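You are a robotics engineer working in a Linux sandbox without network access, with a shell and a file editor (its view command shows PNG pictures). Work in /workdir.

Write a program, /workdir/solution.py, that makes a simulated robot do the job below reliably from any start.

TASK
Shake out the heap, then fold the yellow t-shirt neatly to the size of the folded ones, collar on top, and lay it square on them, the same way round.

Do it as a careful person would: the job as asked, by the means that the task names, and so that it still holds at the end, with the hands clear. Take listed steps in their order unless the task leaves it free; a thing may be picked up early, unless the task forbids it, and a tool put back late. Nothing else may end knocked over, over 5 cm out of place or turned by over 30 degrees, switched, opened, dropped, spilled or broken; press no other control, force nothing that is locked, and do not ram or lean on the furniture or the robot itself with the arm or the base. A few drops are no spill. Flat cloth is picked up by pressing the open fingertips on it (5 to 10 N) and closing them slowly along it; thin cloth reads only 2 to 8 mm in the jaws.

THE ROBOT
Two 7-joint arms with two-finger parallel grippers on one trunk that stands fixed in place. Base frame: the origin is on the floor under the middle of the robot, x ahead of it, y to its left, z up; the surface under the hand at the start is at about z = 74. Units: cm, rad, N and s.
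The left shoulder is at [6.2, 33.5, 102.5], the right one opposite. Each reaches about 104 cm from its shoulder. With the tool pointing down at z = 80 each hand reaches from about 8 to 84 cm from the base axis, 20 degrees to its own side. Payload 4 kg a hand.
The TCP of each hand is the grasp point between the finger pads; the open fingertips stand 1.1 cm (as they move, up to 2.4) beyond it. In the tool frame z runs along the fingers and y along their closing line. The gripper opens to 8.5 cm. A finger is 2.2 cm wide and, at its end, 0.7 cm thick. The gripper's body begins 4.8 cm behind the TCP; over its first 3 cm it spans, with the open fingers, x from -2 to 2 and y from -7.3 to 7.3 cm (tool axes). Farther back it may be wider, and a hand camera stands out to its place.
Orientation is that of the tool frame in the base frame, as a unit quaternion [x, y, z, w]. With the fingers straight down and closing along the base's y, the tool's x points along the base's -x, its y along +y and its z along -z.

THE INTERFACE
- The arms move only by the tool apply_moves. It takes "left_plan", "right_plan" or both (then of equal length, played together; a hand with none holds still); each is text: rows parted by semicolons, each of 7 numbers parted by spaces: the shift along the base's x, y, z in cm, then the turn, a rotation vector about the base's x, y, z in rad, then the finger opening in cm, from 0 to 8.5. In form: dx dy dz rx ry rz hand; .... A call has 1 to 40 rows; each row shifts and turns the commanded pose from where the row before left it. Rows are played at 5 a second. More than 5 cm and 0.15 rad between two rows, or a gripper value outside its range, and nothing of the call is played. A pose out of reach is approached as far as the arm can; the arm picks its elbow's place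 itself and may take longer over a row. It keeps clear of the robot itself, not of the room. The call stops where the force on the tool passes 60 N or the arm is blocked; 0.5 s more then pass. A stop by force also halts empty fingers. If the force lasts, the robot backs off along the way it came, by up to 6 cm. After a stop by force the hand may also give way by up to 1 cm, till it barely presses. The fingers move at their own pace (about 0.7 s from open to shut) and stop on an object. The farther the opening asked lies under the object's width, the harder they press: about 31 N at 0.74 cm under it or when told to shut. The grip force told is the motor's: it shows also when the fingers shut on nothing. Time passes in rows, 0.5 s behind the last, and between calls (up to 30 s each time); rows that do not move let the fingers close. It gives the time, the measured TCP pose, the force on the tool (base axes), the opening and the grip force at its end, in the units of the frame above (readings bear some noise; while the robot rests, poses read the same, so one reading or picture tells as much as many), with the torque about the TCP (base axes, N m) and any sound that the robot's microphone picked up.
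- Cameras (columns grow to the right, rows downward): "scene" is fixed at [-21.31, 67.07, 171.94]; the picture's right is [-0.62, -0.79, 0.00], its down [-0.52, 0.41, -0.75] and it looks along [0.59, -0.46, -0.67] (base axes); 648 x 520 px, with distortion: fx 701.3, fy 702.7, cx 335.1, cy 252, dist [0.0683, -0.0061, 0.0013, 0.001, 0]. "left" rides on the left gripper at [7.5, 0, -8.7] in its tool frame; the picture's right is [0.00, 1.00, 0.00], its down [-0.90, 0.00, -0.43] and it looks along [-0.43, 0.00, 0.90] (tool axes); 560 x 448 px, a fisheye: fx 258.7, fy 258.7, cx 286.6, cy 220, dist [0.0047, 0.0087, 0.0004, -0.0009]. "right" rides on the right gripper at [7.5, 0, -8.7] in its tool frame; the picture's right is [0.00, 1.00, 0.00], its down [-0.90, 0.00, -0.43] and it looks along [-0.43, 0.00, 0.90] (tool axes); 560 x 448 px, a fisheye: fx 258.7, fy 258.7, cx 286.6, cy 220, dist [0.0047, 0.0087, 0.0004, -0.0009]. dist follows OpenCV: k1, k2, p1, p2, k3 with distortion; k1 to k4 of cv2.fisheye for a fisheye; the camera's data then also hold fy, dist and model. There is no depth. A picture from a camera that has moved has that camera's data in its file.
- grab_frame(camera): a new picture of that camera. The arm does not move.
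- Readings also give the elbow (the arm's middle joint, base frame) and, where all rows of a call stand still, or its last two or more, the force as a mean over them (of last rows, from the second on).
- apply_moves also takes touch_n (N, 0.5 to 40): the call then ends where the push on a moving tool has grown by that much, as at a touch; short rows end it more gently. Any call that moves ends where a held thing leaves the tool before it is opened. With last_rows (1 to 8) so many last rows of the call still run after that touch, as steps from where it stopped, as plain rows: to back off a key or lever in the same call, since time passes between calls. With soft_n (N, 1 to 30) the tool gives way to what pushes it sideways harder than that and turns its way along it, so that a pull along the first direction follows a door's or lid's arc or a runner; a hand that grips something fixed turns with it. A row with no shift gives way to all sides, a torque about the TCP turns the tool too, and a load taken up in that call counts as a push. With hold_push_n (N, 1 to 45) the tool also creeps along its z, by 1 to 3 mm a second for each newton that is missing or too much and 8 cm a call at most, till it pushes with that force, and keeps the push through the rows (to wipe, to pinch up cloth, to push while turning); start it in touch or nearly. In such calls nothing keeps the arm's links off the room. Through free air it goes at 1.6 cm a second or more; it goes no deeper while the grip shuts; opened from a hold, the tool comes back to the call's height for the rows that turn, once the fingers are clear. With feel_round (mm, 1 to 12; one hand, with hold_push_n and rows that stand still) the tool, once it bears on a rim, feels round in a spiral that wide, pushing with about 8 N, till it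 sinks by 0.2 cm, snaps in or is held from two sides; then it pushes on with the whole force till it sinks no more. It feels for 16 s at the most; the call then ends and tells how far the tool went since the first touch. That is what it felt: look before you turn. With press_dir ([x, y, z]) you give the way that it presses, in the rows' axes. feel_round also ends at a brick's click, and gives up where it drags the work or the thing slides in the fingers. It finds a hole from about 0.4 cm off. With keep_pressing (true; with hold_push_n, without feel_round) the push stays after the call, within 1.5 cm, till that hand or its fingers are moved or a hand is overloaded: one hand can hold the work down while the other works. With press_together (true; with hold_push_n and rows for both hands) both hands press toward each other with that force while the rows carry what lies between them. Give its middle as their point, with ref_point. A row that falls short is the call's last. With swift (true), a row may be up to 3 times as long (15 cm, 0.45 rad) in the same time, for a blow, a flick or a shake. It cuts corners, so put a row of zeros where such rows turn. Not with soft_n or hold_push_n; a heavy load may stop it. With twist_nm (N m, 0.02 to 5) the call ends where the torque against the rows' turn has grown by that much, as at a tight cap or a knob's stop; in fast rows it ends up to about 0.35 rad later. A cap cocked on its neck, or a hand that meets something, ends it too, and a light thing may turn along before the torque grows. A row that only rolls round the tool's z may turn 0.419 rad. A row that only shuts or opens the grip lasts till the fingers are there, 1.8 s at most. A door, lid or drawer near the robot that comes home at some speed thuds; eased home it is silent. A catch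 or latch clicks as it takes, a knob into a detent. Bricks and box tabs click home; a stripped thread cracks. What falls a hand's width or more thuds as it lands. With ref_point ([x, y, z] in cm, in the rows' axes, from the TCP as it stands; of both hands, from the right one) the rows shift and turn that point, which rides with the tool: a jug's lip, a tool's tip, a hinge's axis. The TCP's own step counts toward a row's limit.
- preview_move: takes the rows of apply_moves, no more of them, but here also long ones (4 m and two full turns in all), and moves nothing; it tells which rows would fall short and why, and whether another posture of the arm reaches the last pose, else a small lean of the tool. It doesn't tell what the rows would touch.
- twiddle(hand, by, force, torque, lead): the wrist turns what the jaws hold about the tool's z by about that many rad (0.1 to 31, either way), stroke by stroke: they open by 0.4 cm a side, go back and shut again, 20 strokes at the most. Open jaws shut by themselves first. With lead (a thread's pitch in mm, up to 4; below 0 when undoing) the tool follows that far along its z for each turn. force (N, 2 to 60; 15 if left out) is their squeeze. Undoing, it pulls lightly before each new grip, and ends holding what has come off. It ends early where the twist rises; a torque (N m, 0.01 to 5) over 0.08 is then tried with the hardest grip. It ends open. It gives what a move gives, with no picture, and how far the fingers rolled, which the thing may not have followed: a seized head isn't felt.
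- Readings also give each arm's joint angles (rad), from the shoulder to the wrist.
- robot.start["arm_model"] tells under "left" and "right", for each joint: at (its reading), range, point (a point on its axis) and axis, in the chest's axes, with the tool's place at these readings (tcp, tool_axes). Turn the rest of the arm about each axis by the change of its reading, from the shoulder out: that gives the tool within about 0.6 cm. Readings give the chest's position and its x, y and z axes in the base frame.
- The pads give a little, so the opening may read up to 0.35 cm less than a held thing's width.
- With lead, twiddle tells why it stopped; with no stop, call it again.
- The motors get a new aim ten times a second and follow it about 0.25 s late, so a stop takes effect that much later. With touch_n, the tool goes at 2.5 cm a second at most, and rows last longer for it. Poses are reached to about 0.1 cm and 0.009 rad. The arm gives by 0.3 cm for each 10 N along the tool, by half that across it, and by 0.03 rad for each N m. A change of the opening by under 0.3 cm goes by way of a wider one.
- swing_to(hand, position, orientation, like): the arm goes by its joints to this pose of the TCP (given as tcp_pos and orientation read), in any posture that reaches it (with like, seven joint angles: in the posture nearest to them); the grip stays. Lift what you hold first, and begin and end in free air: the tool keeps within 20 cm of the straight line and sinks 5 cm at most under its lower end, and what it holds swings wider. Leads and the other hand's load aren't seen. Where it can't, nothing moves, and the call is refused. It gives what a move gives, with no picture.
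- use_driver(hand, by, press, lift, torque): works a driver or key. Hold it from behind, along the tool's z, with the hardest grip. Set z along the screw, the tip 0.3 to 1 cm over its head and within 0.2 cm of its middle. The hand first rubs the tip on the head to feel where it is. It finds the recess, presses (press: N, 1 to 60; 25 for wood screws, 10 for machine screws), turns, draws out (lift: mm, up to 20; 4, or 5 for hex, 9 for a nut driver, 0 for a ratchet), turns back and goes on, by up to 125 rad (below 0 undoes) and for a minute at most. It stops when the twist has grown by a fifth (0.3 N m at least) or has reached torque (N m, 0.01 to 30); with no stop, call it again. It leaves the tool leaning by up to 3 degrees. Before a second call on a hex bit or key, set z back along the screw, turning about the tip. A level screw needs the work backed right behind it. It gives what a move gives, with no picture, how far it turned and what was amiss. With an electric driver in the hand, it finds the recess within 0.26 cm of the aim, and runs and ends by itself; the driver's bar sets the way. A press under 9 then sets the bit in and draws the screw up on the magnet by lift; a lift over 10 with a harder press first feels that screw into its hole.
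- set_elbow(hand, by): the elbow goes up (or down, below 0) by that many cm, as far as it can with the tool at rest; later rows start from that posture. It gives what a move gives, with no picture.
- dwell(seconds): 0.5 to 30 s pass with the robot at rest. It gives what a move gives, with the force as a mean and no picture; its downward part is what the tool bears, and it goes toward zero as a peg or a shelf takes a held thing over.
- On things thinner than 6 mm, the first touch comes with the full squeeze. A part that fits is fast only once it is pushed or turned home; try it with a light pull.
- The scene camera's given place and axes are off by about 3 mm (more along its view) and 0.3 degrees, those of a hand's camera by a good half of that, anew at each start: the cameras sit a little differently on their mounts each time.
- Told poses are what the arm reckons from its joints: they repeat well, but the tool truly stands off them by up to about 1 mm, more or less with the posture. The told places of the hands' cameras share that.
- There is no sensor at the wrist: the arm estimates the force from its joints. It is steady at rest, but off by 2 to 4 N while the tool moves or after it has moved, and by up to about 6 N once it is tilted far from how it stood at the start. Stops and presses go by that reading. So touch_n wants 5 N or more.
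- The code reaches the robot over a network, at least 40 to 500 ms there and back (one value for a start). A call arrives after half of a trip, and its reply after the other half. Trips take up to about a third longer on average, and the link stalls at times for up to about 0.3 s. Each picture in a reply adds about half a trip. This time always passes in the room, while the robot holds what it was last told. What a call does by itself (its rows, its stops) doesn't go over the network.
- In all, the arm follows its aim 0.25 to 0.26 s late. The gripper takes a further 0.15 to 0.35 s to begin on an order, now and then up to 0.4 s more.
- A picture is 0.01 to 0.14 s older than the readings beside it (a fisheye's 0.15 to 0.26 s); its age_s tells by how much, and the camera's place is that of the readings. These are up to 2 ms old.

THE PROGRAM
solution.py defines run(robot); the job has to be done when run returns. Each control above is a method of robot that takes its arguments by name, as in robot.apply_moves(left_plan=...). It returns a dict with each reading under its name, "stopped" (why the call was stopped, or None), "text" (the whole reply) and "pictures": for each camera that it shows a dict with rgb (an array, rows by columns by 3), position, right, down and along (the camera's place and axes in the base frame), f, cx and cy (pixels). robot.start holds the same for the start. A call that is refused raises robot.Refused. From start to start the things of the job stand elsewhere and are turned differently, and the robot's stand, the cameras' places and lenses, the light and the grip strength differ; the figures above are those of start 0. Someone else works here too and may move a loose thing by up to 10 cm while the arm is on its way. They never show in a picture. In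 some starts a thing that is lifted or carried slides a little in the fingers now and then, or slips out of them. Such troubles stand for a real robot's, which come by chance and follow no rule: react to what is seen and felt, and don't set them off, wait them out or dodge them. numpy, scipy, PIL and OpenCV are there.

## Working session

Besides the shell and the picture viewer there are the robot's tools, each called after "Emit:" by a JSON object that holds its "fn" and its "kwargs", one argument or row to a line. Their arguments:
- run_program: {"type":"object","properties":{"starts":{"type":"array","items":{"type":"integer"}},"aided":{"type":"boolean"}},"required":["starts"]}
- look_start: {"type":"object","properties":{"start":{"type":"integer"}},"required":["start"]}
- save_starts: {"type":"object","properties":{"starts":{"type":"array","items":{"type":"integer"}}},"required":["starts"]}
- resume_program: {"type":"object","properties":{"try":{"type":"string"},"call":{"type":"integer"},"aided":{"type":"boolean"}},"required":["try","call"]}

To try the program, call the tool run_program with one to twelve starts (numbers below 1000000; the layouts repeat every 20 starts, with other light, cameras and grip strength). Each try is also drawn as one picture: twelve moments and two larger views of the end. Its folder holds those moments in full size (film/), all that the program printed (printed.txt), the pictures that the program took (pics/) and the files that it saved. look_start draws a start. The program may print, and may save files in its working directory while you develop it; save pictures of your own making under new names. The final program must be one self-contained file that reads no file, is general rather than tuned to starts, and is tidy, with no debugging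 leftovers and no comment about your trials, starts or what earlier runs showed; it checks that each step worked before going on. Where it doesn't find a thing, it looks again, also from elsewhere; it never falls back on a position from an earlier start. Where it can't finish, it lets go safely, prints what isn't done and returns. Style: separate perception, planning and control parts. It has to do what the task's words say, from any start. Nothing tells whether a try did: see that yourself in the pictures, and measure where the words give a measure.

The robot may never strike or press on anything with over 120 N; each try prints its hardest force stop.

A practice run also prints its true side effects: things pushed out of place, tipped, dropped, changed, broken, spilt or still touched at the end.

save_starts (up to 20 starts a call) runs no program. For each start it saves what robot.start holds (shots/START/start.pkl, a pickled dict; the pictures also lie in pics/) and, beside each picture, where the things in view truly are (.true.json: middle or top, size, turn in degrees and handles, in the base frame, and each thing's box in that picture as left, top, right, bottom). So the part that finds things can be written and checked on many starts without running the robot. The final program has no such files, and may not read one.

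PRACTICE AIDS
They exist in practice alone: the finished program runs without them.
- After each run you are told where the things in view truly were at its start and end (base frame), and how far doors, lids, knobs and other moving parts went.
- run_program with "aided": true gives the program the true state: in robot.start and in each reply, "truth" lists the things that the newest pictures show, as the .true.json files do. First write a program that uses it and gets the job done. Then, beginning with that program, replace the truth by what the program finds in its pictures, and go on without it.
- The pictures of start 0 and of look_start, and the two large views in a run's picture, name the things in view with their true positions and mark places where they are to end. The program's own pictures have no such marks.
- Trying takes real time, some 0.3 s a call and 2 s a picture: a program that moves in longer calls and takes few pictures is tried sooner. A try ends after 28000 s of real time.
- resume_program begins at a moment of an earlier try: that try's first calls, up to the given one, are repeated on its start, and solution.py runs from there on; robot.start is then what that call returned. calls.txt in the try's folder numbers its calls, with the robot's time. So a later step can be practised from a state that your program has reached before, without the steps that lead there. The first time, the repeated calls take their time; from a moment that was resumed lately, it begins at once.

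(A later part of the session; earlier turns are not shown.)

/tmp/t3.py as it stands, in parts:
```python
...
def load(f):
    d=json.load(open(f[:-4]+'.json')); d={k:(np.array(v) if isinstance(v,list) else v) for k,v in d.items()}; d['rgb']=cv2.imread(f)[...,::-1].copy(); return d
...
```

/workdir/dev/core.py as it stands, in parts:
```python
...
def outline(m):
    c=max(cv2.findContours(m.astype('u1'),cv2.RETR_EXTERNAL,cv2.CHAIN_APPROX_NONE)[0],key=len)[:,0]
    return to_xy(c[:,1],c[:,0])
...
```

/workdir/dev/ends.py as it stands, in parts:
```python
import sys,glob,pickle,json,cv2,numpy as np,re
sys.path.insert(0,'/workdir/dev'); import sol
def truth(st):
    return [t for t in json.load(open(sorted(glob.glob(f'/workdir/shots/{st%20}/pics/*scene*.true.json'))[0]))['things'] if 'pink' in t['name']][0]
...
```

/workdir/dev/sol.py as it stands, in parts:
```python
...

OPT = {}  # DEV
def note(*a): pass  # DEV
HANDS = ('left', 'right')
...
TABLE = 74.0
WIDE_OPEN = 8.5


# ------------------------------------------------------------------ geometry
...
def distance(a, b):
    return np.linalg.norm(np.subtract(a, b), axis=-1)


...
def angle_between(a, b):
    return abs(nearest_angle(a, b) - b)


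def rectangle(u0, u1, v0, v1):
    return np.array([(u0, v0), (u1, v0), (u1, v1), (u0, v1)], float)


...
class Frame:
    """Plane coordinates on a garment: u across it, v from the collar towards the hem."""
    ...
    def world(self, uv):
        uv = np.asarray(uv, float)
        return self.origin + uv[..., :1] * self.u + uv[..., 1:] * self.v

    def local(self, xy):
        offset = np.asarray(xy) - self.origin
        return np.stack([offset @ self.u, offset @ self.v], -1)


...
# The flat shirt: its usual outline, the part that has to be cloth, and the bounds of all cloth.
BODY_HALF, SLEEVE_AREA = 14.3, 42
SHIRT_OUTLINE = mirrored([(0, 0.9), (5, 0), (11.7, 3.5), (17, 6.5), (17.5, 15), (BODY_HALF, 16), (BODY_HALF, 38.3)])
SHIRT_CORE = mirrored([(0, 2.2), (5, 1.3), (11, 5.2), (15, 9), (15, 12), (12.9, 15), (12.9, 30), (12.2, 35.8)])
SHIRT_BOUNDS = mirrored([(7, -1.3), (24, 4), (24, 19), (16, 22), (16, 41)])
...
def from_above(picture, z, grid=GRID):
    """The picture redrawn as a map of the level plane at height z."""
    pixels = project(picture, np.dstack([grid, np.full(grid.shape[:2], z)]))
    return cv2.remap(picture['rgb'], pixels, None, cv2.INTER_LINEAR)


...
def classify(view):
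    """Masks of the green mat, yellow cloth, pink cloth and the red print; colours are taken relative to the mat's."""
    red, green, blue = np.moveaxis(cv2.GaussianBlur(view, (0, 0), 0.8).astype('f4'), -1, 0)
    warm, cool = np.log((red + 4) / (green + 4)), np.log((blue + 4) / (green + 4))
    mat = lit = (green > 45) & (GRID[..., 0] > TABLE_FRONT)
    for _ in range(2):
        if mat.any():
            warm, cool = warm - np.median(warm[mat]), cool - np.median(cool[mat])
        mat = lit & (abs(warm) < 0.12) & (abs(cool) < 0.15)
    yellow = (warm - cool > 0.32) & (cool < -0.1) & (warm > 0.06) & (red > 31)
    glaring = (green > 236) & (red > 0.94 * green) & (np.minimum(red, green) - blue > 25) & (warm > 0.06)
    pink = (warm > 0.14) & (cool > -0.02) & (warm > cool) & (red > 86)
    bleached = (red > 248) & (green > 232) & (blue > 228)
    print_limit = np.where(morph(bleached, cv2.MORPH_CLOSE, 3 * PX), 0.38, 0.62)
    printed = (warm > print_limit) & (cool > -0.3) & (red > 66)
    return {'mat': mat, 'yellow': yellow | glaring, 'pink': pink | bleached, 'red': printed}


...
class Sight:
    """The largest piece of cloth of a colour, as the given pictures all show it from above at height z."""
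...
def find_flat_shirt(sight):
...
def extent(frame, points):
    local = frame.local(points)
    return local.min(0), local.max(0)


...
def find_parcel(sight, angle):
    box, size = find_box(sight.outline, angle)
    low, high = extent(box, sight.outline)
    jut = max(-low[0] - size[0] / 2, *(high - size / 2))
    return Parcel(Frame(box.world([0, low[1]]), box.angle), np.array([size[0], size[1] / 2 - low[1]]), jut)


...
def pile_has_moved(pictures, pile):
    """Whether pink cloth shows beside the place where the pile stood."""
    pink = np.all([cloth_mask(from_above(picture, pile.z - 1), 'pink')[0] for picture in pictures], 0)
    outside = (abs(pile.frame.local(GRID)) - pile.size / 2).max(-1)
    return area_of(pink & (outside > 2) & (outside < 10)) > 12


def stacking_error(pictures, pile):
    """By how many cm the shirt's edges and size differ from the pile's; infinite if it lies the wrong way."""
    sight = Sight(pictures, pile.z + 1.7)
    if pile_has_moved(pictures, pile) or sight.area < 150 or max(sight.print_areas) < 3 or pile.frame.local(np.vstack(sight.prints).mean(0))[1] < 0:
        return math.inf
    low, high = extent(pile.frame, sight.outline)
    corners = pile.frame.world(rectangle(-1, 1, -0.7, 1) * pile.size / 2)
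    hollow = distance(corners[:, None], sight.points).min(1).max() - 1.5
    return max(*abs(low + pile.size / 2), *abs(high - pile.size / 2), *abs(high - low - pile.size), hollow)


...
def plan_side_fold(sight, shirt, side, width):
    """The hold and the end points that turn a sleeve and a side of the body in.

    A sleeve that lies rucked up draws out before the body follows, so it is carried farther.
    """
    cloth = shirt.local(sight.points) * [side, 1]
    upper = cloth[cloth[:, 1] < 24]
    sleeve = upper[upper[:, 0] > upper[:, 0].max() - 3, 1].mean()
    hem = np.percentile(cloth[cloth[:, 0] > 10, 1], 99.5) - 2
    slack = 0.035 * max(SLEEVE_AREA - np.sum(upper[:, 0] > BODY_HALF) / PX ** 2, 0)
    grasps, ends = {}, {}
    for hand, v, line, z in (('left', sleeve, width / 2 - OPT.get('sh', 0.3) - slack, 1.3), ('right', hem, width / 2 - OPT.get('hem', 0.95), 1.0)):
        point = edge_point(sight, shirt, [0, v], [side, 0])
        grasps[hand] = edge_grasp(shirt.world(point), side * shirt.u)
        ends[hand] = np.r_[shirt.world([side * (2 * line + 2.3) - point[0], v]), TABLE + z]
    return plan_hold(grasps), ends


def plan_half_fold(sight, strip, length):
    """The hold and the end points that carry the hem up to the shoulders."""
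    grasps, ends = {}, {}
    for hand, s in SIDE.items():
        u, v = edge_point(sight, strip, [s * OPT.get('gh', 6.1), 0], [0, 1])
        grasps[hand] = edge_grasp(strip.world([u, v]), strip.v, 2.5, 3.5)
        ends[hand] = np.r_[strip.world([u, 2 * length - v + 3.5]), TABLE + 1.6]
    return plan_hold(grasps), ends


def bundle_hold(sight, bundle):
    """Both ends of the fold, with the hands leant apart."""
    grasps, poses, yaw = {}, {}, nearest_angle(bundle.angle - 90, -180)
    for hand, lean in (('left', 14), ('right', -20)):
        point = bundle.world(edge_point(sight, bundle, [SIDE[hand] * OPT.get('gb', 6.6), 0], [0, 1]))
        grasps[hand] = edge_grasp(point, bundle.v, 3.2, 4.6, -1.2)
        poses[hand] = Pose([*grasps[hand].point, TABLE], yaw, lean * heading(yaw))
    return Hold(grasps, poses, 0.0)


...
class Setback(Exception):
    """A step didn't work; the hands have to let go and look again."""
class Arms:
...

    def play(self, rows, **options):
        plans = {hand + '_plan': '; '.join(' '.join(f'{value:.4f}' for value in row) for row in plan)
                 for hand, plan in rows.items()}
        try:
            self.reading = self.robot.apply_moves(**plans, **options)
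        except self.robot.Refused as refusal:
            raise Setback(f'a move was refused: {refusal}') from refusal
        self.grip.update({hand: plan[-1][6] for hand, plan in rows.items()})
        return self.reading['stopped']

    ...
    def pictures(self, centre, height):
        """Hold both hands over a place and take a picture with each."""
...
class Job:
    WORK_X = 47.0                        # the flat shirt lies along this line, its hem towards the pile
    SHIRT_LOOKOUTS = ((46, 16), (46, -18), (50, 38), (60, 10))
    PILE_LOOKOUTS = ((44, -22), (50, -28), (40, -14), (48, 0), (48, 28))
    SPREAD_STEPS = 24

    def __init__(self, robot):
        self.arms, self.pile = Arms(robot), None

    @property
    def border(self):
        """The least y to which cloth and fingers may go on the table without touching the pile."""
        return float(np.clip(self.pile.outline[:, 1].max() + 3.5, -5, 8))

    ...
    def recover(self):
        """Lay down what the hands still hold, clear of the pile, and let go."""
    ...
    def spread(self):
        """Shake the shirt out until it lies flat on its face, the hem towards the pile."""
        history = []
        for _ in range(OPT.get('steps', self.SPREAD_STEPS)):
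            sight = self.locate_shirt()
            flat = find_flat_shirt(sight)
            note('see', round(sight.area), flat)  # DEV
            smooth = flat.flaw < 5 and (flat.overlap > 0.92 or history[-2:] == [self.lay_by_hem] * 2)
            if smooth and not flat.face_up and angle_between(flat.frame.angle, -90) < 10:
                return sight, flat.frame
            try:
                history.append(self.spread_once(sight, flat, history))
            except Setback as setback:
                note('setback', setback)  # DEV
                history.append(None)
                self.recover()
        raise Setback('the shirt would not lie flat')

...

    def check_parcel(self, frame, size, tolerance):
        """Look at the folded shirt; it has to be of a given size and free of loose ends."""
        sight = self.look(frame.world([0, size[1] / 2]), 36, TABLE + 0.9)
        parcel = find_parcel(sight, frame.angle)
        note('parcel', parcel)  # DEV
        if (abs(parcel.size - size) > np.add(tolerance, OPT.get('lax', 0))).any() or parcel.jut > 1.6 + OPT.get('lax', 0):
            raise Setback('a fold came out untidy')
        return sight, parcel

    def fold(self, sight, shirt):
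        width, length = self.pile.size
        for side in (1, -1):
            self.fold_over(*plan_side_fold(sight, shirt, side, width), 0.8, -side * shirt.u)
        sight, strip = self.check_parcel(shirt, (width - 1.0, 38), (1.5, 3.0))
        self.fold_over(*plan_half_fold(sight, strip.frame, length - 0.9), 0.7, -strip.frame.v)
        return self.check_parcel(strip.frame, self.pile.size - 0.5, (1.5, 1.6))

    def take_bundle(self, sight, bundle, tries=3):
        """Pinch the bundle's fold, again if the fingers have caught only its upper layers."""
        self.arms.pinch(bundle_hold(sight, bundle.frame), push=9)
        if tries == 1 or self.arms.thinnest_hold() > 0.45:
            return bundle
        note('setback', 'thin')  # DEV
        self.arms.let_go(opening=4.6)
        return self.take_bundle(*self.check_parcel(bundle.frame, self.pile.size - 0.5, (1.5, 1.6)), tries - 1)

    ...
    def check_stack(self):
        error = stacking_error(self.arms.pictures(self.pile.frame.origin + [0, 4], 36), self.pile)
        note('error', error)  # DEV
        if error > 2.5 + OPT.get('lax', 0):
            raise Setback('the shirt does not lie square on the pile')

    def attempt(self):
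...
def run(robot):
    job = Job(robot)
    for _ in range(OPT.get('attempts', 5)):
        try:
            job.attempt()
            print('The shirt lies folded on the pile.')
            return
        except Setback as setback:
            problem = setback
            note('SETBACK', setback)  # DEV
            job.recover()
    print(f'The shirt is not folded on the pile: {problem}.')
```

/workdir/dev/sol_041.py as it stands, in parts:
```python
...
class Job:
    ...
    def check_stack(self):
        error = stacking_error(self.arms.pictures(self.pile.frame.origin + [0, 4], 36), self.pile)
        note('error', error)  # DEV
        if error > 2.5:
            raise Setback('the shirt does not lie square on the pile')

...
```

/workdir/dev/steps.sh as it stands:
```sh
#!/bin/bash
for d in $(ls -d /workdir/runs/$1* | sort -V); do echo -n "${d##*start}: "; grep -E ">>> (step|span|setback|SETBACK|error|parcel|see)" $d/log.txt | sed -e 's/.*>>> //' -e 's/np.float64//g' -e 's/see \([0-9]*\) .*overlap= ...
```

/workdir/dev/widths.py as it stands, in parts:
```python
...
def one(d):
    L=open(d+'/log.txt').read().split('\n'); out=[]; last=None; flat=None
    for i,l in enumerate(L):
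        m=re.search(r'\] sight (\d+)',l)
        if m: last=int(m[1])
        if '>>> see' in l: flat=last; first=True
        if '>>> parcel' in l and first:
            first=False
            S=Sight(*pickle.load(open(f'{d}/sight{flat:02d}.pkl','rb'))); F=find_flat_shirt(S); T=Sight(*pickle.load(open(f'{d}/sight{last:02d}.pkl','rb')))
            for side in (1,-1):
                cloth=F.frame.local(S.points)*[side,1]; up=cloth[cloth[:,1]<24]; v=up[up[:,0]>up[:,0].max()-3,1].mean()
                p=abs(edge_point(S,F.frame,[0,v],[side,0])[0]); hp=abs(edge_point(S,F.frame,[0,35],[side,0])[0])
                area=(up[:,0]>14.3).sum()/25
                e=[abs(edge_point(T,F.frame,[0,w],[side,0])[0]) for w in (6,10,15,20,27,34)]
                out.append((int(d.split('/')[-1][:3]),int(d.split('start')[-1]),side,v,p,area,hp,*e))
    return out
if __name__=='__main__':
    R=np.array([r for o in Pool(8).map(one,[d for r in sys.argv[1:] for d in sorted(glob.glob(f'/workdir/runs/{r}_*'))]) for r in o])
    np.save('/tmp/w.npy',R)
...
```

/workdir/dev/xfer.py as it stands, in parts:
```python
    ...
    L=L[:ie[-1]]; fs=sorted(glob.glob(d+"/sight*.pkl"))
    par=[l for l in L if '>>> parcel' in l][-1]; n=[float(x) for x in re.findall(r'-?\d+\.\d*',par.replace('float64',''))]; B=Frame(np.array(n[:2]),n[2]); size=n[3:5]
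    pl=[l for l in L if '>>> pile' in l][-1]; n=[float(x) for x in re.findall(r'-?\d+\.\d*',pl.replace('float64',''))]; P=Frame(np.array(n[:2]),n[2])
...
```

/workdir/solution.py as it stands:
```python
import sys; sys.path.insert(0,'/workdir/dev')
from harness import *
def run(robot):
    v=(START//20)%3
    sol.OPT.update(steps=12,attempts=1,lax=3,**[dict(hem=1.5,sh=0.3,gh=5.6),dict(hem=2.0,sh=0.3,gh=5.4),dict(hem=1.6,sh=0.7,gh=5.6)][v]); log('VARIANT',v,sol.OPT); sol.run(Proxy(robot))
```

```bash
cd /workdir; bash dev/steps.sh 042 | sed 's/\[[0-9]* 0\.[0-9]* [0-9]*[TF]\] //g'; python3 dev/ends.py 042; cat > dev/tru.py <<'EOF'
import sys,glob,re,ast; sys.path.insert(0,'/workdir/dev')
from sol import *; import ends
np.set_printoptions(precision=1,suppress=True,linewidth=220)
for d in sorted([d for r in sys.argv[1:] for d in glob.glob(f'/workdir/runs/{r}_*')],key=lambda d:(int(d.split('start')[-1])//20%3,d)):
    st=int(d.split('start')[-1]); L=open(d+'/log.txt').read().split('\n'); T=ends.truth(st); P=Frame(np.array(T['centre'][:2]),T['yaw']+270); o=[]
    for l in L:
        if '   truth' in l: t=ast.literal_eval('('+re.sub(r'(\]|\d) (\[|\d)',r'\1,\2',l.split('truth ')[1])+')')
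        if '>>> parcel' in l:
            n=[float(x) for x in re.findall(r'-?\d+\.\d*',l.replace('float64',''))]; B=Frame(np.array(n[:2]),n[2])
            o.append(str(np.sort(B.local(np.array(t[3])[:2,:2])[:,0])))
    c=P.local(np.array(t[2])[:,:2]); c=c[np.argsort(np.arctan2(c[:,1],c[:,0]))]
    print(st,'v',st//20%3,'hem u',*o,'end',np.sort(P.local(np.array(t[3])[:2,:2])[:,0]),'corners',c.ravel(),'neck',P.local(np.array(t[4][:2])),'top',t[1])
EOF
python3 dev/tru.py 042
```

```text
4: ONE TWO 28 TWO 33 TWO 43 HEM [16.4, 38.8]j0.4 [16.8, 19.2]j0.2 error 1.58 error 1.58 
10: ONE TWO 42 TWO 42 HEM FLIP HEM [16. , 38.4]j0.4 [16.4, 19.5]j0.4 error 1.18 error 1.28 
11: ONE TWO 34 TWO 34 ONE TWO 39 TWO 33 TWO 41 HEM [16.6, 38.4]j0.4 [17.3, 19.1]j0.4 error 0.77 error 1.02 
18: ONE ONE TWO 43 TWO 38 TWO 45 ONE TWO 43 HEM [16., 39.]j0.5 [16.2, 19.6]j0.4 error 0.80 error 0.81 
24: ONE TWO 32 TWO 42 HEM [15.1, 37.8]j0.8 [16.1, 18.7]j0.3 error 0.90 error 1.23 
30: ONE TWO 44 TWO 44 HEM FLIP HEM [15.8, 38.2]j1.6 [16.2, 19. ]j1.7 error 2.08 error 2.08 
31: ONE TWO 25 TWO 36 HEM FLIP HEM [16.6, 38.6]j1.9 [18.2, 19.1]j0.6 error 1.50 error 1.70 
38: ONE TWO 40 HEM [16.1, 38.4]j0.5 [16.5, 19.1]j0.3 error 1.25 error 1.55 
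44: ONE TWO 39 HEM [16.6, 38.8]j0.2 [16.8, 19. ]j0.4 error 1.14 error 1.43 
50: ONE TWO 45 TWO 32 TWO 41 HEM FLIP HEM [15.5, 38.8]j0.3 [15.3, 19.6]j1.1 error 1.29 error 1.33 
51: ONE TWO 42 HEM [17.6, 38.6]j0.2 [18.3, 19.4]j0.2 error 2.78 error 2.66 
58: ONE TWO 42 HEM [15.7, 38.9]j0.4 [16.2, 18.9]j0.4 error 1.28 error 1.35 
042_start4 c 9.0 lo [ -9.1 -11.3] hi [10.4 10.2] ext [19.5 21.5] box [17.9 20.4] [ 0.6 -0.3] 1 top 80.3
042_start10 c 37.0 lo [-10.2 -10.9] hi [ 8.9 10. ] ext [19.1 20.9] box [17.6 19.5] [-0.3 -0.2] 1 top 80.5
042_start11 c 18.0 lo [ -9.7 -10.5] hi [ 8.9 10.4] ext [18.6 20.9] box [17.4 19.6] [-0.5  0.4] -1 top 80.3
042_start18 c 19.0 lo [ -9.6 -10.7] hi [8.  9.8] ext [17.6 20.5] box [16.2 19.1] [-0.8 -0.1] 0 top 80.5
042_start24 c 9.0 lo [ -9.4 -10.7] hi [ 8.3 10.1] ext [17.7 20.9] box [16.3 19.6] [-0.3 -0.1] -2 top 80.5
042_start30 c 37.0 lo [-11.2 -10.8] hi [ 8.3 11.1] ext [19.5 21.9] box [16.5 19.7] [-0.8  0.5] 8 top 80.7
042_start31 c 18.0 lo [-10.4 -10.9] hi [ 9.3 10.9] ext [19.7 21.8] box [18.4 20.5] [-0.4  0.3] 2 top 80.0
042_start38 c 19.0 lo [ -9.7 -11. ] hi [ 9.  10.5] ext [18.7 21.4] box [17.2 19.9] [-0.3  0.1] 1 top 80.2
042_start44 c 9.0 lo [ -9.5 -10.6] hi [ 8.9 10.6] ext [18.4 21.2] box [17.1 19.6] [0.2 0.4] 3 top 80.5
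042_start50 c 37.0 lo [ -8.5 -11.1] hi [ 9.6 10.2] ext [18.1 21.2] box [16.8 19.6] [ 0.8 -0. ] 4 top 80.5
042_start51 c 18.0 lo [-10.1 -11.1] hi [10.3 10.3] ext [20.4 21.4] box [18.9 19.7] [0.  0.1] 5 top 80.2
042_start58 c 19.0 lo [ -8.8 -11. ] hi [ 9.8 10.3] ext [18.6 21.3] box [16.8 20.3] [ 0.5 -0. ] -2 top 80.5
10 v 0 hem u [-2.   2.6] [-2.2  4.3] end [-8.8  2. ] corners [-10.3  -6.4   8.4  -9.    8.    8.9  -7.5   9.1] neck [ 0.8 -9.8] top 81.4
11 v 0 hem u [-3.2  2.3] [-3.3  1.3] end [-5.2  5.7] corners [-9.6 -7.6  8.6 -7.6  7.4  9.8 -9.2  8.9] neck [ 0.8 -9.1] top 80.9
18 v 0 hem u [-2.9  2. ] [-2.7  1.9] end [-4.9  4.4] corners [-9.2 -7.9  8.6 -7.9  7.5  8.5 -8.4  8.8] neck [ 0.3 -9.1] top 81.3
4 v 0 hem u [-4.1  1.7] [-2.9  2. ] end [-4.8  6.8] corners [-7.5 -9.3  9.3 -9.7  8.1  8.6 -7.8  9.6] neck [  0.8 -10.3] top 80.8
24 v 1 hem u [-2.   1.2] [-2.1  1.2] end [-5.8  4.8] corners [-9.  -8.   8.1 -8.8  7.2  9.4 -8.2  8.2] neck [ 0.7 -9.5] top 81.2
30 v 1 hem u [-1.5  2.3] [-2.   2.8] end [-6.1  4.3] corners [-10.9  -4.7   6.2  -9.7   8.2   8.4  -7.   10.8] neck [-2.2 -9. ] top 81.1
31 v 1 hem u [-1.6  1.8] [-3.1  2. ] end [-4.1  2.9] corners [-9.1 -8.1  8.8 -8.5  8.4  9.1 -8.1  9.9] neck [-0.9 -9.6] top 80.9
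38 v 1 hem u [-1.3  1.5] [-1.8  1.4] end [-5.8  5. ] corners [-8.1 -8.4  8.3 -9.   7.7  9.3 -8.1  9.8] neck [-0.2 -9.5] top 81.1
44 v 2 hem u [-2.7  2.9] [-2.7  3. ] end [-5.3  4.8] corners [-9.5 -6.5  8.6 -8.4  8.   9.4 -7.3  9.9] neck [ 0.3 -9.1] top 81.2
50 v 2 hem u [-1.9  1.6] [-1.9  1. ] end [-3.7  5.4] corners [-8.8 -8.   9.4 -8.1  8.5  8.9 -6.1 10.1] neck [-1.3 -9.2] top 81.1
51 v 2 hem u [-3.   3.8] [-3.1  3.6] end [-8.   5.4] corners [-9.6 -7.3 10.  -8.4  8.   8.6 -8.7  9.8] neck [-0.4 -9.5] top 80.9
58 v 2 hem u [-3.6  1.9] [-3.5  1.2] end [-4.3  7.6] corners [-6.5 -9.9  8.5 -8.9  7.5  9.8 -7.3  9.5] neck [ 0.1 -9.9] top 81.1
```

View /tmp/a.png

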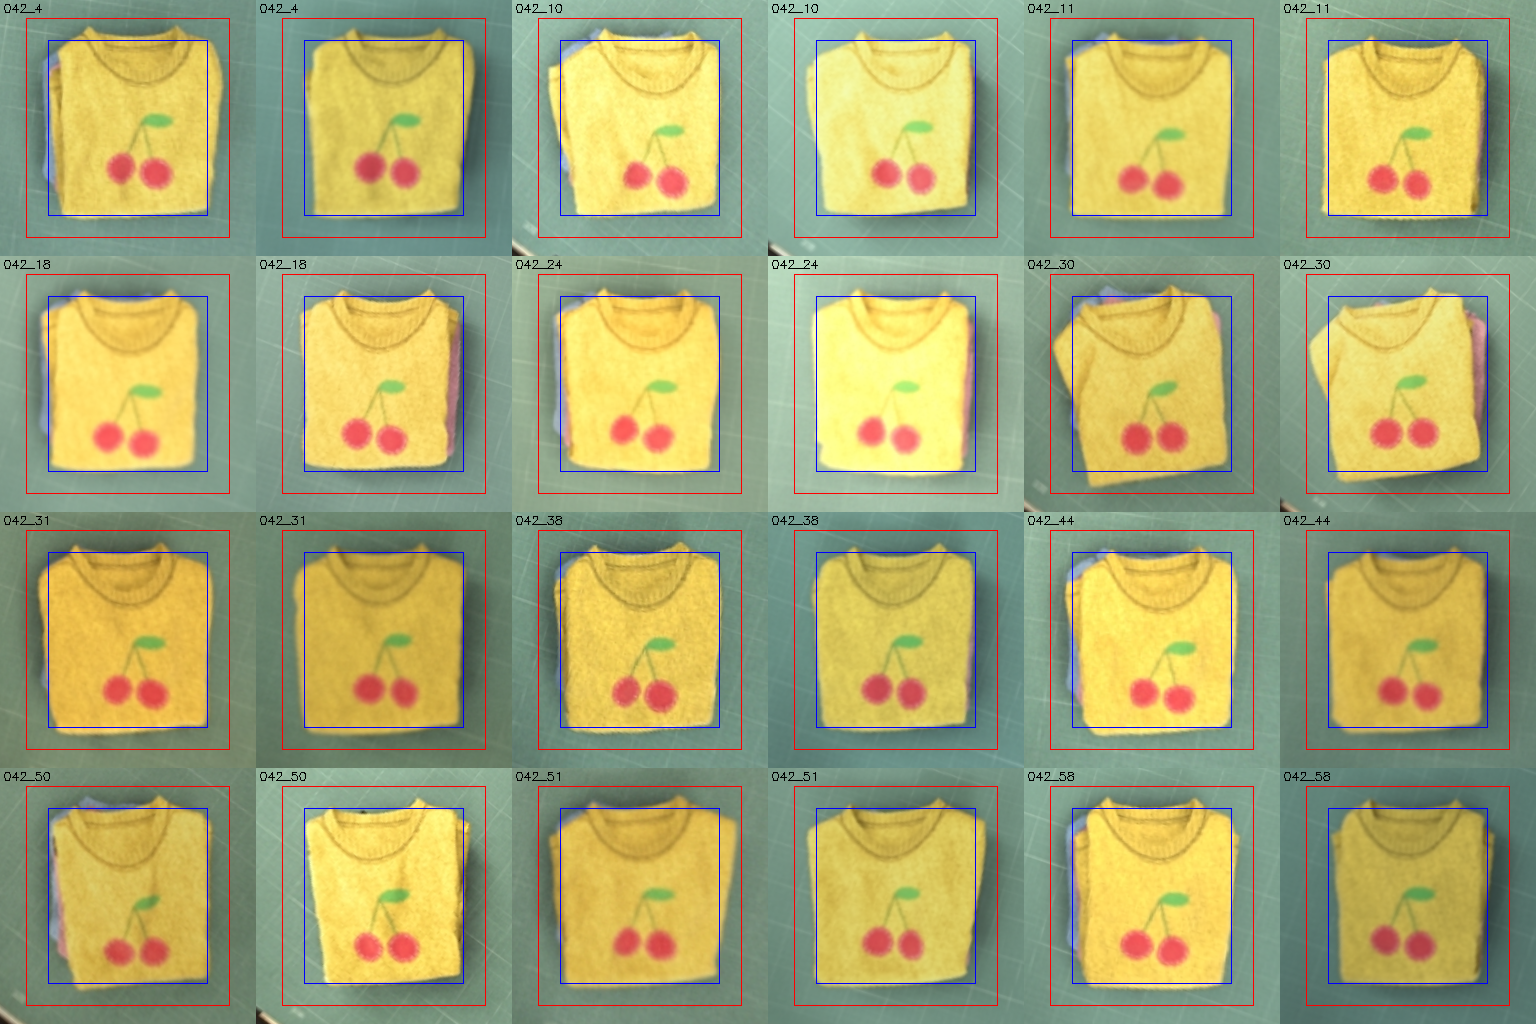

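```bash
cd /workdir; python3 dev/widths.py 042; cat > dev/triples.py <<'EOF'
import sys,glob,pickle,re; sys.path.insert(0,'/workdir/dev')
from sol import *
ims=[]
for r in sys.argv[1:]:
    d='/workdir/runs/'+r.replace('_','_start'); L=open(d+'/log.txt').read().split('\n'); ps=[]
    for a,b in zip(L,L[1:]):
        if '>>> see' in b and 'sight' in a: ps=[int(a.split()[-1])]
        if '>>> parcel' in b: ps.append(int(a.split()[-1]))
    F=find_flat_shirt(Sight(*pickle.load(open(f'{d}/sight{ps[0]:02d}.pkl','rb')))).frame; row=[]; k=6
    for n,(v0,v1) in zip(ps,((-3,41),(-3,41),(-3,22))):
        P,z=pickle.load(open(f'{d}/sight{n:02d}.pkl','rb'))
        v,u=np.mgrid[v0:v1:1/k,-21:21:1/k]
        im=from_above(P[0],z,F.world(np.dstack([u,v])))[...,::-1].copy()
        for x in (-8,8): im[::4,int((21+x)*k)]=(255,0,0)
        row.append(im)
    im=np.vstack(row).copy(); cv2.putText(im,r,(3,14),0,.5,(0,0,0),1); ims.append(im)
cv2.imwrite('/tmp/c.png',np.hstack(ims))
EOF
python3 dev/triples.py 042_30 042_31 042_51 042_50 042_10 042_58
```

```text
[[42.  10.   1.  11.  17.4 30.8 14.5  8.7  8.5  8.4  8.5  8.5  8.2]
 [42.  38.   1.  10.7 17.6 41.8 14.3  8.8  8.7  8.4  8.4  8.3  8.5]
 [42.  58.   1.  10.2 17.6 34.2 14.2  7.   7.   7.1  7.6  8.1  8.2]
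 [42.  31.   1.  11.4 17.8 33.5 14.6  9.6  8.8  8.3  8.2  7.8  7.2]
 [42.   4.   1.  10.5 18.  42.4 14.4  8.1  8.2  8.   8.1  8.1  8.3]
 [42.  24.   1.  11.4 18.9 49.1 13.9  7.7  7.5  7.3  7.4  7.2  7. ]
 [42.  18.   1.   9.6 19.  39.2 14.6  7.9  7.9  7.9  8.   8.1  8. ]
 [42.  11.   1.  11.  19.2 42.2 14.3  8.3  8.4  8.5  8.6  8.5  8.7]
 [42.  50.   1.  10.5 19.3 47.2 14.7  8.1  8.1  7.9  8.3  8.2  8.1]
 [42.  51.   1.  10.7 19.4 35.9 13.8  8.6  8.7  8.7  8.9  8.5  8.6]
 [42.  44.   1.  12.2 20.  46.1 14.2  8.6  8.6  8.2  8.5  8.5  8.6]
 [42.  30.   1.  11.1 20.6 45.8 14.3  8.9  8.1  7.5  7.8  7.7  7.7]]
[[42.  31.  -1.  11.2 16.1 21.3 14.6  9.   8.9  8.8  8.8  8.4  8. ]
 [42.  24.  -1.  12.5 16.9 24.6 13.9  8.6  8.3  7.9  8.   7.9  7.5]
 [42.  30.  -1.   9.2 17.3 27.9 14.4  8.3  8.4  8.3  8.2  8.2  7.7]
 [42.  10.  -1.   9.  17.5 24.9 14.2  7.8  8.   7.7  7.8  7.9  7.5]
 [42.  18.  -1.  10.6 18.1 36.3 14.4  7.6  7.7  8.1  8.1  8.2  8. ]
 [42.  44.  -1.  10.  18.2 41.4 14.1  8.2  8.4  8.4  8.3  8.1  7.7]
 [42.  51.  -1.   9.7 18.5 40.7 13.8  9.3  9.3  9.1  9.   8.5  7.8]
 [42.  58.  -1.   9.7 18.8 40.2 14.   8.4  8.4  8.3  8.2  8.3  7.8]
 [42.  11.  -1.   9.2 19.5 37.5 14.3  8.1  8.2  8.1  8.2  8.1  7.7]
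 [42.   4.  -1.   9.9 19.6 50.3 14.3  8.3  8.4  8.5  8.3  8.3  8.3]
 [42.  38.  -1.  11.  20.3 51.2 14.3  8.   7.9  7.8  7.9  7.7  7.2]
 [42.  50.  -1.  10.6 21.9 62.  14.6  6.6  6.6  7.   7.7  7.7  7.6]]
```

View /tmp/c.png

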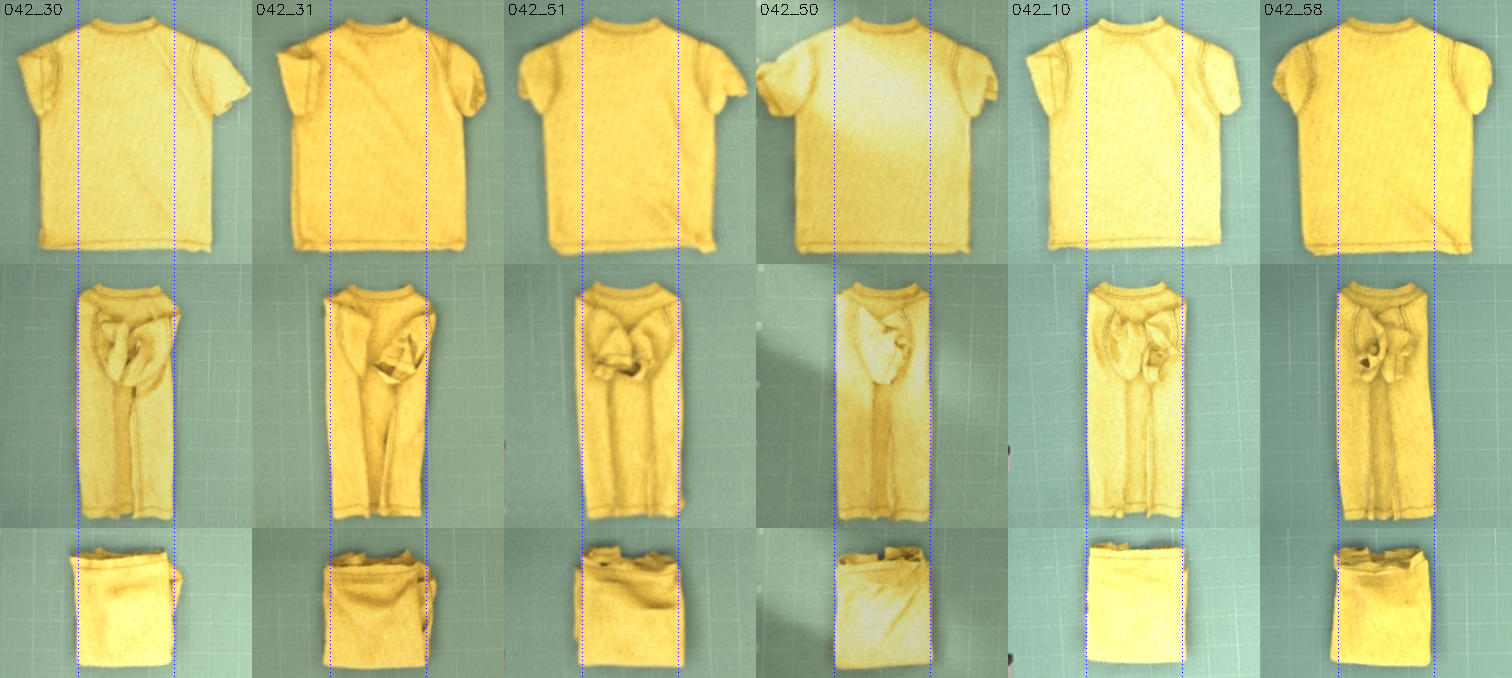

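```bash
cd /workdir; python3 dev/widths.py 030 038 041 042 >/dev/null; python3 - <<'EOF'
import numpy as np
np.set_printoptions(precision=2,suppress=True,linewidth=200)
R=np.load('/tmp/w.npy')
run,st,side,v,p,area,hp=R[:,:7].T; e=R[:,7:]
sh=np.where(run==30,0.5,0.35); sh=np.where(run>=41,0.3+0.035*np.maximum(42-area,0),sh); sh=sh+np.where((run==42)&(st//20%3==2),0.4,0)
hem=np.where(run==30,1.0,0.95); hem=np.where(run==42,np.array([1.5,2,1.6])[(st//20%3).astype(int)],hem)
for s in (1,-1):
    m=side==s
    for name,y in (('e6-e15',e[:,0]-e[:,2]),('e6',e[:,0]),('e15',e[:,2]),('e20',e[:,3]),('e34',e[:,5])):
        X=np.c_[np.ones(m.sum()),v[m]-10.5,p[m]-18,np.minimum(area[m],45)-40,sh[m]-0.4,hem[m]-1.5]
        b,res,*_=np.linalg.lstsq(X,y[m],rcond=None); r=y[m]-X@b
        se=np.sqrt(np.diag(np.linalg.inv(X.T@X)))*r.std()
        print(s,name,'c,v,p,area,sh,hem',b,'se',se,'sd %.2f raw %.2f'%(r.std(),y[m].std()))
EOF
```

```text
1 e6-e15 c,v,p,area,sh,hem [ 0.19  0.15  0.1  -0.01 -0.12  0.52] se [0.09 0.07 0.08 0.01 0.32 0.15] sd 0.34 raw 0.40
1 e6 c,v,p,area,sh,hem [ 8.17  0.19  0.3  -0.06 -0.94  0.34] se [0.14 0.1  0.12 0.02 0.49 0.24] sd 0.52 raw 0.60
1 e15 c,v,p,area,sh,hem [ 7.98  0.04  0.21 -0.05 -0.83 -0.18] se [0.11 0.08 0.09 0.02 0.39 0.18] sd 0.41 raw 0.46
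1 e20 c,v,p,area,sh,hem [ 8.11  0.01  0.25 -0.04 -0.64 -0.33] se [0.12 0.08 0.1  0.02 0.41 0.19] sd 0.43 raw 0.48
1 e34 c,v,p,area,sh,hem [ 8.17 -0.02  0.03 -0.01 -0.27 -0.66] se [0.1  0.08 0.09 0.01 0.36 0.17] sd 0.39 raw 0.45
-1 e6-e15 c,v,p,area,sh,hem [-0.04 -0.03  0.05 -0.03 -0.46  0.25] se [0.07 0.03 0.03 0.01 0.17 0.11] sd 0.23 raw 0.31
-1 e6 c,v,p,area,sh,hem [ 8.33 -0.1   0.01 -0.06 -1.62  0.25] se [0.15 0.07 0.07 0.01 0.38 0.24] sd 0.52 raw 0.71
-1 e15 c,v,p,area,sh,hem [ 8.37 -0.07 -0.04 -0.03 -1.16 -0.  ] se [0.12 0.05 0.06 0.01 0.31 0.2 ] sd 0.43 raw 0.53
-1 e20 c,v,p,area,sh,hem [ 8.42 -0.06 -0.05 -0.02 -0.9  -0.06] se [0.1  0.04 0.05 0.01 0.26 0.16] sd 0.35 raw 0.43
-1 e34 c,v,p,area,sh,hem [ 8.02  0.05 -0.02 -0.01 -0.56 -0.66] se [0.09 0.04 0.04 0.01 0.24 0.15] sd 0.33 raw 0.43
```

```bash
cd /workdir; cat > /tmp/j.py <<'EOF'
import sys,glob,pickle,re; sys.path.insert(0,'/workdir/dev')
from sol import *; import ends
from multiprocessing import Pool
def one(d):
    T=ends.truth(int(d.split('start')[-1])); F=Frame(np.array(T['centre'][:2]),T['yaw']+270)
    P,z=pickle.load(open(sorted(glob.glob(d+'/sight*.pkl'))[-1],'rb')); s=Sight(P,79.3); p=find_parcel(s,F.angle)
    (cx,cy),(w,h),a=cv2.minAreaRect(s.outline.astype('f4'))
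    return f"{d.split('/')[-1]} jut {p.jut:.1f} ang {p.frame.angle-F.angle:.0f} size {p.size.round(1)} rect {min(w,h):.1f} {max(w,h):.1f} fill {s.area/w/h:.2f}"
if __name__=='__main__':
    print('\n'.join(Pool(8).map(one,[d for r in sys.argv[1:] for d in sorted(glob.glob(f'/workdir/runs/{r}_*'))])))
EOF
python3 /tmp/j.py 038 041 042
```

```text
038_start322 jut 0.8 ang -1 size [17.8 21.7] rect 19.2 22.0 fill 0.88
038_start324 jut 0.9 ang 3 size [16.4 20.8] rect 18.0 20.9 fill 0.89
038_start325 jut 1.1 ang -0 size [16.9 20.1] rect 18.2 20.3 fill 0.89
038_start326 jut 0.7 ang -4 size [17.4 21.1] rect 18.6 21.2 fill 0.89
038_start327 jut 1.1 ang -2 size [17.2 21.4] rect 18.9 21.5 fill 0.87
038_start328 jut 0.4 ang 3 size [18.8 20.2] rect 19.5 20.4 fill 0.91
038_start330 jut 0.5 ang 0 size [19.  20.1] rect 20.1 20.3 fill 0.88
038_start331 jut 1.5 ang 4 size [17.  20.4] rect 19.2 20.6 fill 0.86
038_start332 jut 1.3 ang 4 size [17.7 20.2] rect 19.6 20.3 fill 0.85
038_start335 jut 0.6 ang -3 size [17.7 20.3] rect 18.7 20.5 fill 0.91
038_start337 jut 1.0 ang -2 size [18.6 20. ] rect 19.8 20.3 fill 0.89
038_start338 jut 1.1 ang 4 size [16.7 20.4] rect 18.2 20.5 fill 0.88
041_start342 jut 0.8 ang -2 size [18.5 20.5] rect 19.9 20.9 fill 0.85
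041_start343 jut 1.1 ang 2 size [17.9 20.5] rect 19.4 20.7 fill 0.87
041_start346 jut 0.7 ang 3 size [17.4 20.5] rect 18.5 20.7 fill 0.89
041_start347 jut 1.4 ang -2 size [18.2 21.1] rect 20.2 21.2 fill 0.87
041_start350 jut 0.9 ang -3 size [16.1 20.3] rect 17.6 20.4 fill 0.88
041_start351 jut 1.4 ang -6 size [18.3 21.2] rect 20.2 21.0 fill 0.87
041_start354 jut 0.7 ang -6 size [17.1 21. ] rect 18.3 21.3 fill 0.89
041_start357 jut 0.7 ang -0 size [17.3 20.6] rect 18.5 20.8 fill 0.89
041_start358 jut 1.6 ang -2 size [17.1 21. ] rect 18.9 21.3 fill 0.87
041_start359 jut 0.6 ang -2 size [16.7 20.4] rect 17.9 20.6 fill 0.91
041_start362 jut 1.2 ang 9 size [17.9 20.1] rect 19.2 20.2 fill 0.87
041_start370 jut 1.2 ang -4 size [19.9 20.3] rect 20.7 21.3 fill 0.87
042_start10 jut 0.9 ang 2 size [17.6 20.4] rect 19.0 20.8 fill 0.86
042_start11 jut 0.6 ang -1 size [17.4 20.6] rect 18.6 20.8 fill 0.90
042_start18 jut 0.7 ang 0 size [16.2 20.1] rect 17.4 20.3 fill 0.89
042_start24 jut 1.1 ang -2 size [16.3 20.3] rect 17.7 20.6 fill 0.89
042_start30 jut 1.3 ang 8 size [16.5 20.4] rect 18.6 20.5 fill 0.87
042_start31 jut 0.8 ang 2 size [18.4 21.3] rect 19.7 21.5 fill 0.89
042_start38 jut 0.8 ang 1 size [17.3 20.9] rect 18.7 21.1 fill 0.89
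042_start4 jut 1.0 ang 2 size [17.9 21. ] rect 19.5 21.2 fill 0.88
042_start44 jut 0.7 ang 3 size [17.1 20.6] rect 18.4 20.9 fill 0.89
042_start50 jut 0.9 ang 4 size [16.8 20.5] rect 18.0 20.7 fill 0.89
042_start51 jut 1.3 ang 4 size [18.9 20.6] rect 20.4 20.9 fill 0.87
042_start58 jut 1.1 ang -2 size [16.7 21.1] rect 18.5 21.1 fill 0.88
```

```bash
cd /workdir; python3 - <<'EOF'
s=open('dev/sol.py').read()
def rep(a,b):
    global s
    assert s.count(a)==1,(a,s.count(a)); s=s.replace(a,b)
rep("OPT = {}  # DEV\n","")
rep('''    A sleeve that lies rucked up draws out before the body follows, so it is carried farther.
''','''    A sleeve that lies rucked up draws out before the body follows, so it is carried farther.
    The hem is turned in farther than the shoulder, as it flares when the bundle hangs.
''')
rep("    sleeve = upper[upper[:, 0] > upper[:, 0].max() - 3, 1].mean()\n","    sleeve = (upper[upper[:, 0] > upper[:, 0].max() - 3, 1].mean() + SLEEVE_V) / 2\n")
rep("BODY_HALF, SLEEVE_AREA = 14.3, 42\n","BODY_HALF, SLEEVE_V, SLEEVE_AREA = 14.3, 9.8, 42\n")
rep("width / 2 - OPT.get('sh', 0.3) - slack","width / 2 - 0.4 - slack")
rep("width / 2 - OPT.get('hem', 0.95)","width / 2 - 1.7")
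rep("OPT.get('gb', 6.6)","6.6")
rep("OPT.get('gh', 6.1)","5.5")
rep("OPT.get('steps', self.SPREAD_STEPS)","self.SPREAD_STEPS")
rep("if error > 2.5 + OPT.get('lax', 0):","if error > 2.5:")
rep('''def stacking_error(pictures, pile):
    """By how many cm the shirt's edges and size differ from the pile's; infinite if it lies the wrong way."""
    sight = Sight(pictures, pile.z + 1.7)
    if pile_has_moved(pictures, pile) or sight.area < 150 or max(sight.print_areas) < 3 or pile.frame.local(np.vstack(sight.prints).mean(0))[1] < 0:
        return math.inf
    low, high = extent(pile.frame, sight.outline)
    corners = pile.frame.world(rectangle(-1, 1, -0.7, 1) * pile.size / 2)
    hollow = distance(corners[:, None], sight.points).min(1).max() - 1.5
    return max(*abs(low + pile.size / 2), *abs(high - pile.size / 2), *abs(high - low - pile.size), hollow)
''','''def stacking_fault(pictures, pile):
    """What is wrong with the way the shirt lies on the pile, or None."""
    sight = Sight(pictures, pile.z + 1.7)
    if pile_has_moved(pictures, pile) or sight.area < 150:
        return 'the shirt is not on the pile'
    if max(sight.print_areas) < 3 or pile.frame.local(np.vstack(sight.prints).mean(0))[1] < 0:
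        return 'the shirt lies the wrong way round'
    low, high = extent(pile.frame, sight.outline)
    misfit = abs(np.r_[low + pile.size / 2, high - pile.size / 2, high - low - pile.size]).max()
    parcel = find_parcel(sight, pile.frame.angle)
    note('error', round(misfit, 2), round(parcel.jut, 2), round(parcel.frame.angle - pile.frame.angle))  # DEV
    if misfit > MAX_MISFIT or angle_between(parcel.frame.angle, pile.frame.angle) > 8:
        return 'the shirt does not lie square on the pile'
    corners = pile.frame.world(rectangle(-1, 1, -0.7, 1) * pile.size / 2)
    if parcel.jut > MAX_JUT or distance(corners[:, None], sight.points).min(1).max() > MAX_MISFIT + MAX_JUT:
        return 'the shirt on the pile is not folded square'
    return None
''')
rep("WIDE_OPEN = 8.5\n","WIDE_OPEN = 8.5\nMAX_MISFIT, MAX_JUT = 2.5, 1.5           # a neat fold: off the pile's size and edges, and sticking out\n")
rep('''        error = stacking_error(self.arms.pictures(self.pile.frame.origin + [0, 4], 36), self.pile)
        note('error', error)  # DEV
        if error > 2.5:
            raise Setback('the shirt does not lie square on the pile')
''','''        fault = stacking_fault(self.arms.pictures(self.pile.frame.origin + [0, 4], 36), self.pile)
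        if fault:
            raise Setback(fault)
''')
rep('''    def play(self, rows, **options):
''','''    def play(self, rows, **options):
        """Play rows for one hand or both; tells why they were stopped or refused, else None."""
''')
rep('''            raise Setback(f'a move was refused: {refusal}') from refusal
''','''            note('REFUSED', refusal)  # DEV
            return f'refused: {refusal}'
''')
rep('''    def check_parcel(self, frame, size, tolerance):
        """Look at the folded shirt; it has to be of a given size and free of loose ends."""
''','''    def check_parcel(self, frame, size, length_tolerance):
        """Look at the folded shirt; it has to be of a given size and free of loose ends."""
''')
rep("if (abs(parcel.size - size) > np.add(tolerance, OPT.get('lax', 0))).any() or parcel.jut > 1.6 + OPT.get('lax', 0):",
    "if max(*(abs(parcel.size - size) - [1.2, length_tolerance]), parcel.jut - 1.3) > self.leeway:")
rep('''        return sight, parcel

''','''        return sight, parcel

    def check_bundle(self, frame):
        return self.check_parcel(frame, self.pile.size - [1.2, 0.6], 1.3)

''')
rep("self.check_parcel(shirt, (width - 1.0, 38), (1.5, 3.0))","self.check_parcel(shirt, (width - 1.7, SHIRT_LENGTH), 2.5)")
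rep("return self.check_parcel(strip.frame, self.pile.size - 0.5, (1.5, 1.6))","return self.check_bundle(strip.frame)")
rep("self.check_parcel(bundle.frame, self.pile.size - 0.5, (1.5, 1.6))","self.check_bundle(bundle.frame)")
rep("BODY_HALF, SLEEVE_V, SLEEVE_AREA = 14.3, 9.8, 42\n","SHIRT_LENGTH, BODY_HALF, SLEEVE_V, SLEEVE_AREA = 38.3, 14.3, 9.8, 42\n")
rep("(BODY_HALF, 16), (BODY_HALF, 38.3)])","(BODY_HALF, 16),\n                          (BODY_HALF, SHIRT_LENGTH)])")
rep("        self.arms, self.pile = Arms(robot), None\n","        self.arms, self.pile = Arms(robot), None\n        self.leeway = 0.0                # cm by which the checks between the folds are eased\n")
rep("    SPREAD_STEPS = 24\n","    SPREAD_STEPS, ATTEMPTS = 24, 6\n")
rep('''    for _ in range(OPT.get('attempts', 5)):
''','''    for _ in range(job.ATTEMPTS):
''')
rep('''            note('SETBACK', setback)  # DEV
            job.recover()
''','''            note('SETBACK', setback)  # DEV
            job.recover()
            job.leeway += 0.15
''')
open('dev/sol.py','w').write(s)
EOF
cat > dev/build.sh <<'EOF'
#!/bin/bash
grep -v '# DEV$' /workdir/dev/sol.py > /workdir/solution.py
EOF
bash dev/build.sh; grep -n "OPT\|note(" solution.py; awk 'length>120{print FILENAME": "FNR": "length}' solution.py; python3 -m pyflakes solution.py 2>&1 | head; python3 -m pycodestyle --max-line-length=120 solution.py 2>&1 | head -20; cat /tmp/dry.py | head -20
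```

```text
solution.py: 158: 123
solution.py: 276: 121
solution.py: 757: 122
solution.py: 797: 121
solution.py: 834: 124
python3.13: No module named pyflakes
python3.13: No module named pycodestyle
import sys,time; sys.path.insert(0,'/workdir/dev')
from harness import *
from mock import *
import sol
S=sight
pics=[S('007_start19',0),S('006_start19',0),S('006_start19',1),S('006_start19',2),S('006_start19',3),S('006_start1',4),S('006_start12',3),S('006_start12',4),S('006_start12',5),S('006_start12',6),S('007_start19',3),S('007_start19',4),S('007_start19',5),S('007_start19',0),S('013_start19',1)]
worst=[]
e=sol.eased
def eased(p,level=False):
    r=e(p,level)
    if not level and r[1]>2.5: log('   STRAIN',round(r[1],1),{h:(q.tip,q.lean) for h,q in r[0].items()})
    return r
sol.eased=eased
sol.OPT['attempts']=1
t=time.time(); m=Mock(pics); sol.run(Proxy(m)); print(time.time()-t,m.r['t'])
```

```bash
cd /workdir; for n in 158 276 757 797 834; do sed -n ${n}p solution.py; done; python3 - <<'EOF'
s=open('dev/sol.py').read()
def rep(a,b):
    global s
    assert s.count(a)==1,(a,s.count(a)); s=s.replace(a,b)
rep('''"""Masks of the green mat, yellow cloth, pink cloth and the red print; colours are taken relative to the mat's."""''','''"""Masks of the green mat, yellow cloth, pink cloth and the red print, by colours relative to the mat's."""''') if False else None
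open('dev/sol.py','w').write(s)
EOF
```

```text
        details.append(np.tanh((cv2.GaussianBlur(green, (0, 0), 0.9) - cv2.GaussianBlur(green, (0, 0), 2.5)) / 5) * region)
    usual, core, bounds = (filled([to_pixel(frame.world(shape))]) for shape in (SHIRT_OUTLINE, SHIRT_CORE, SHIRT_BOUNDS))
                            math.hypot(goal[h].yaw - start[h].yaw, *(goal[h].lean - start[h].lean)) / turn) for h in goal)
            rows[hand] = [[*(grasp.slide / 3 * grasp.closing), finger_reach(b) - finger_reach(a) - sink * (a == opening),
        poses = eased({hand: Pose([centre[0] + 2, centre[1] + 14 * SIDE[hand], TABLE + height], -180) for hand in HANDS})[0]
```

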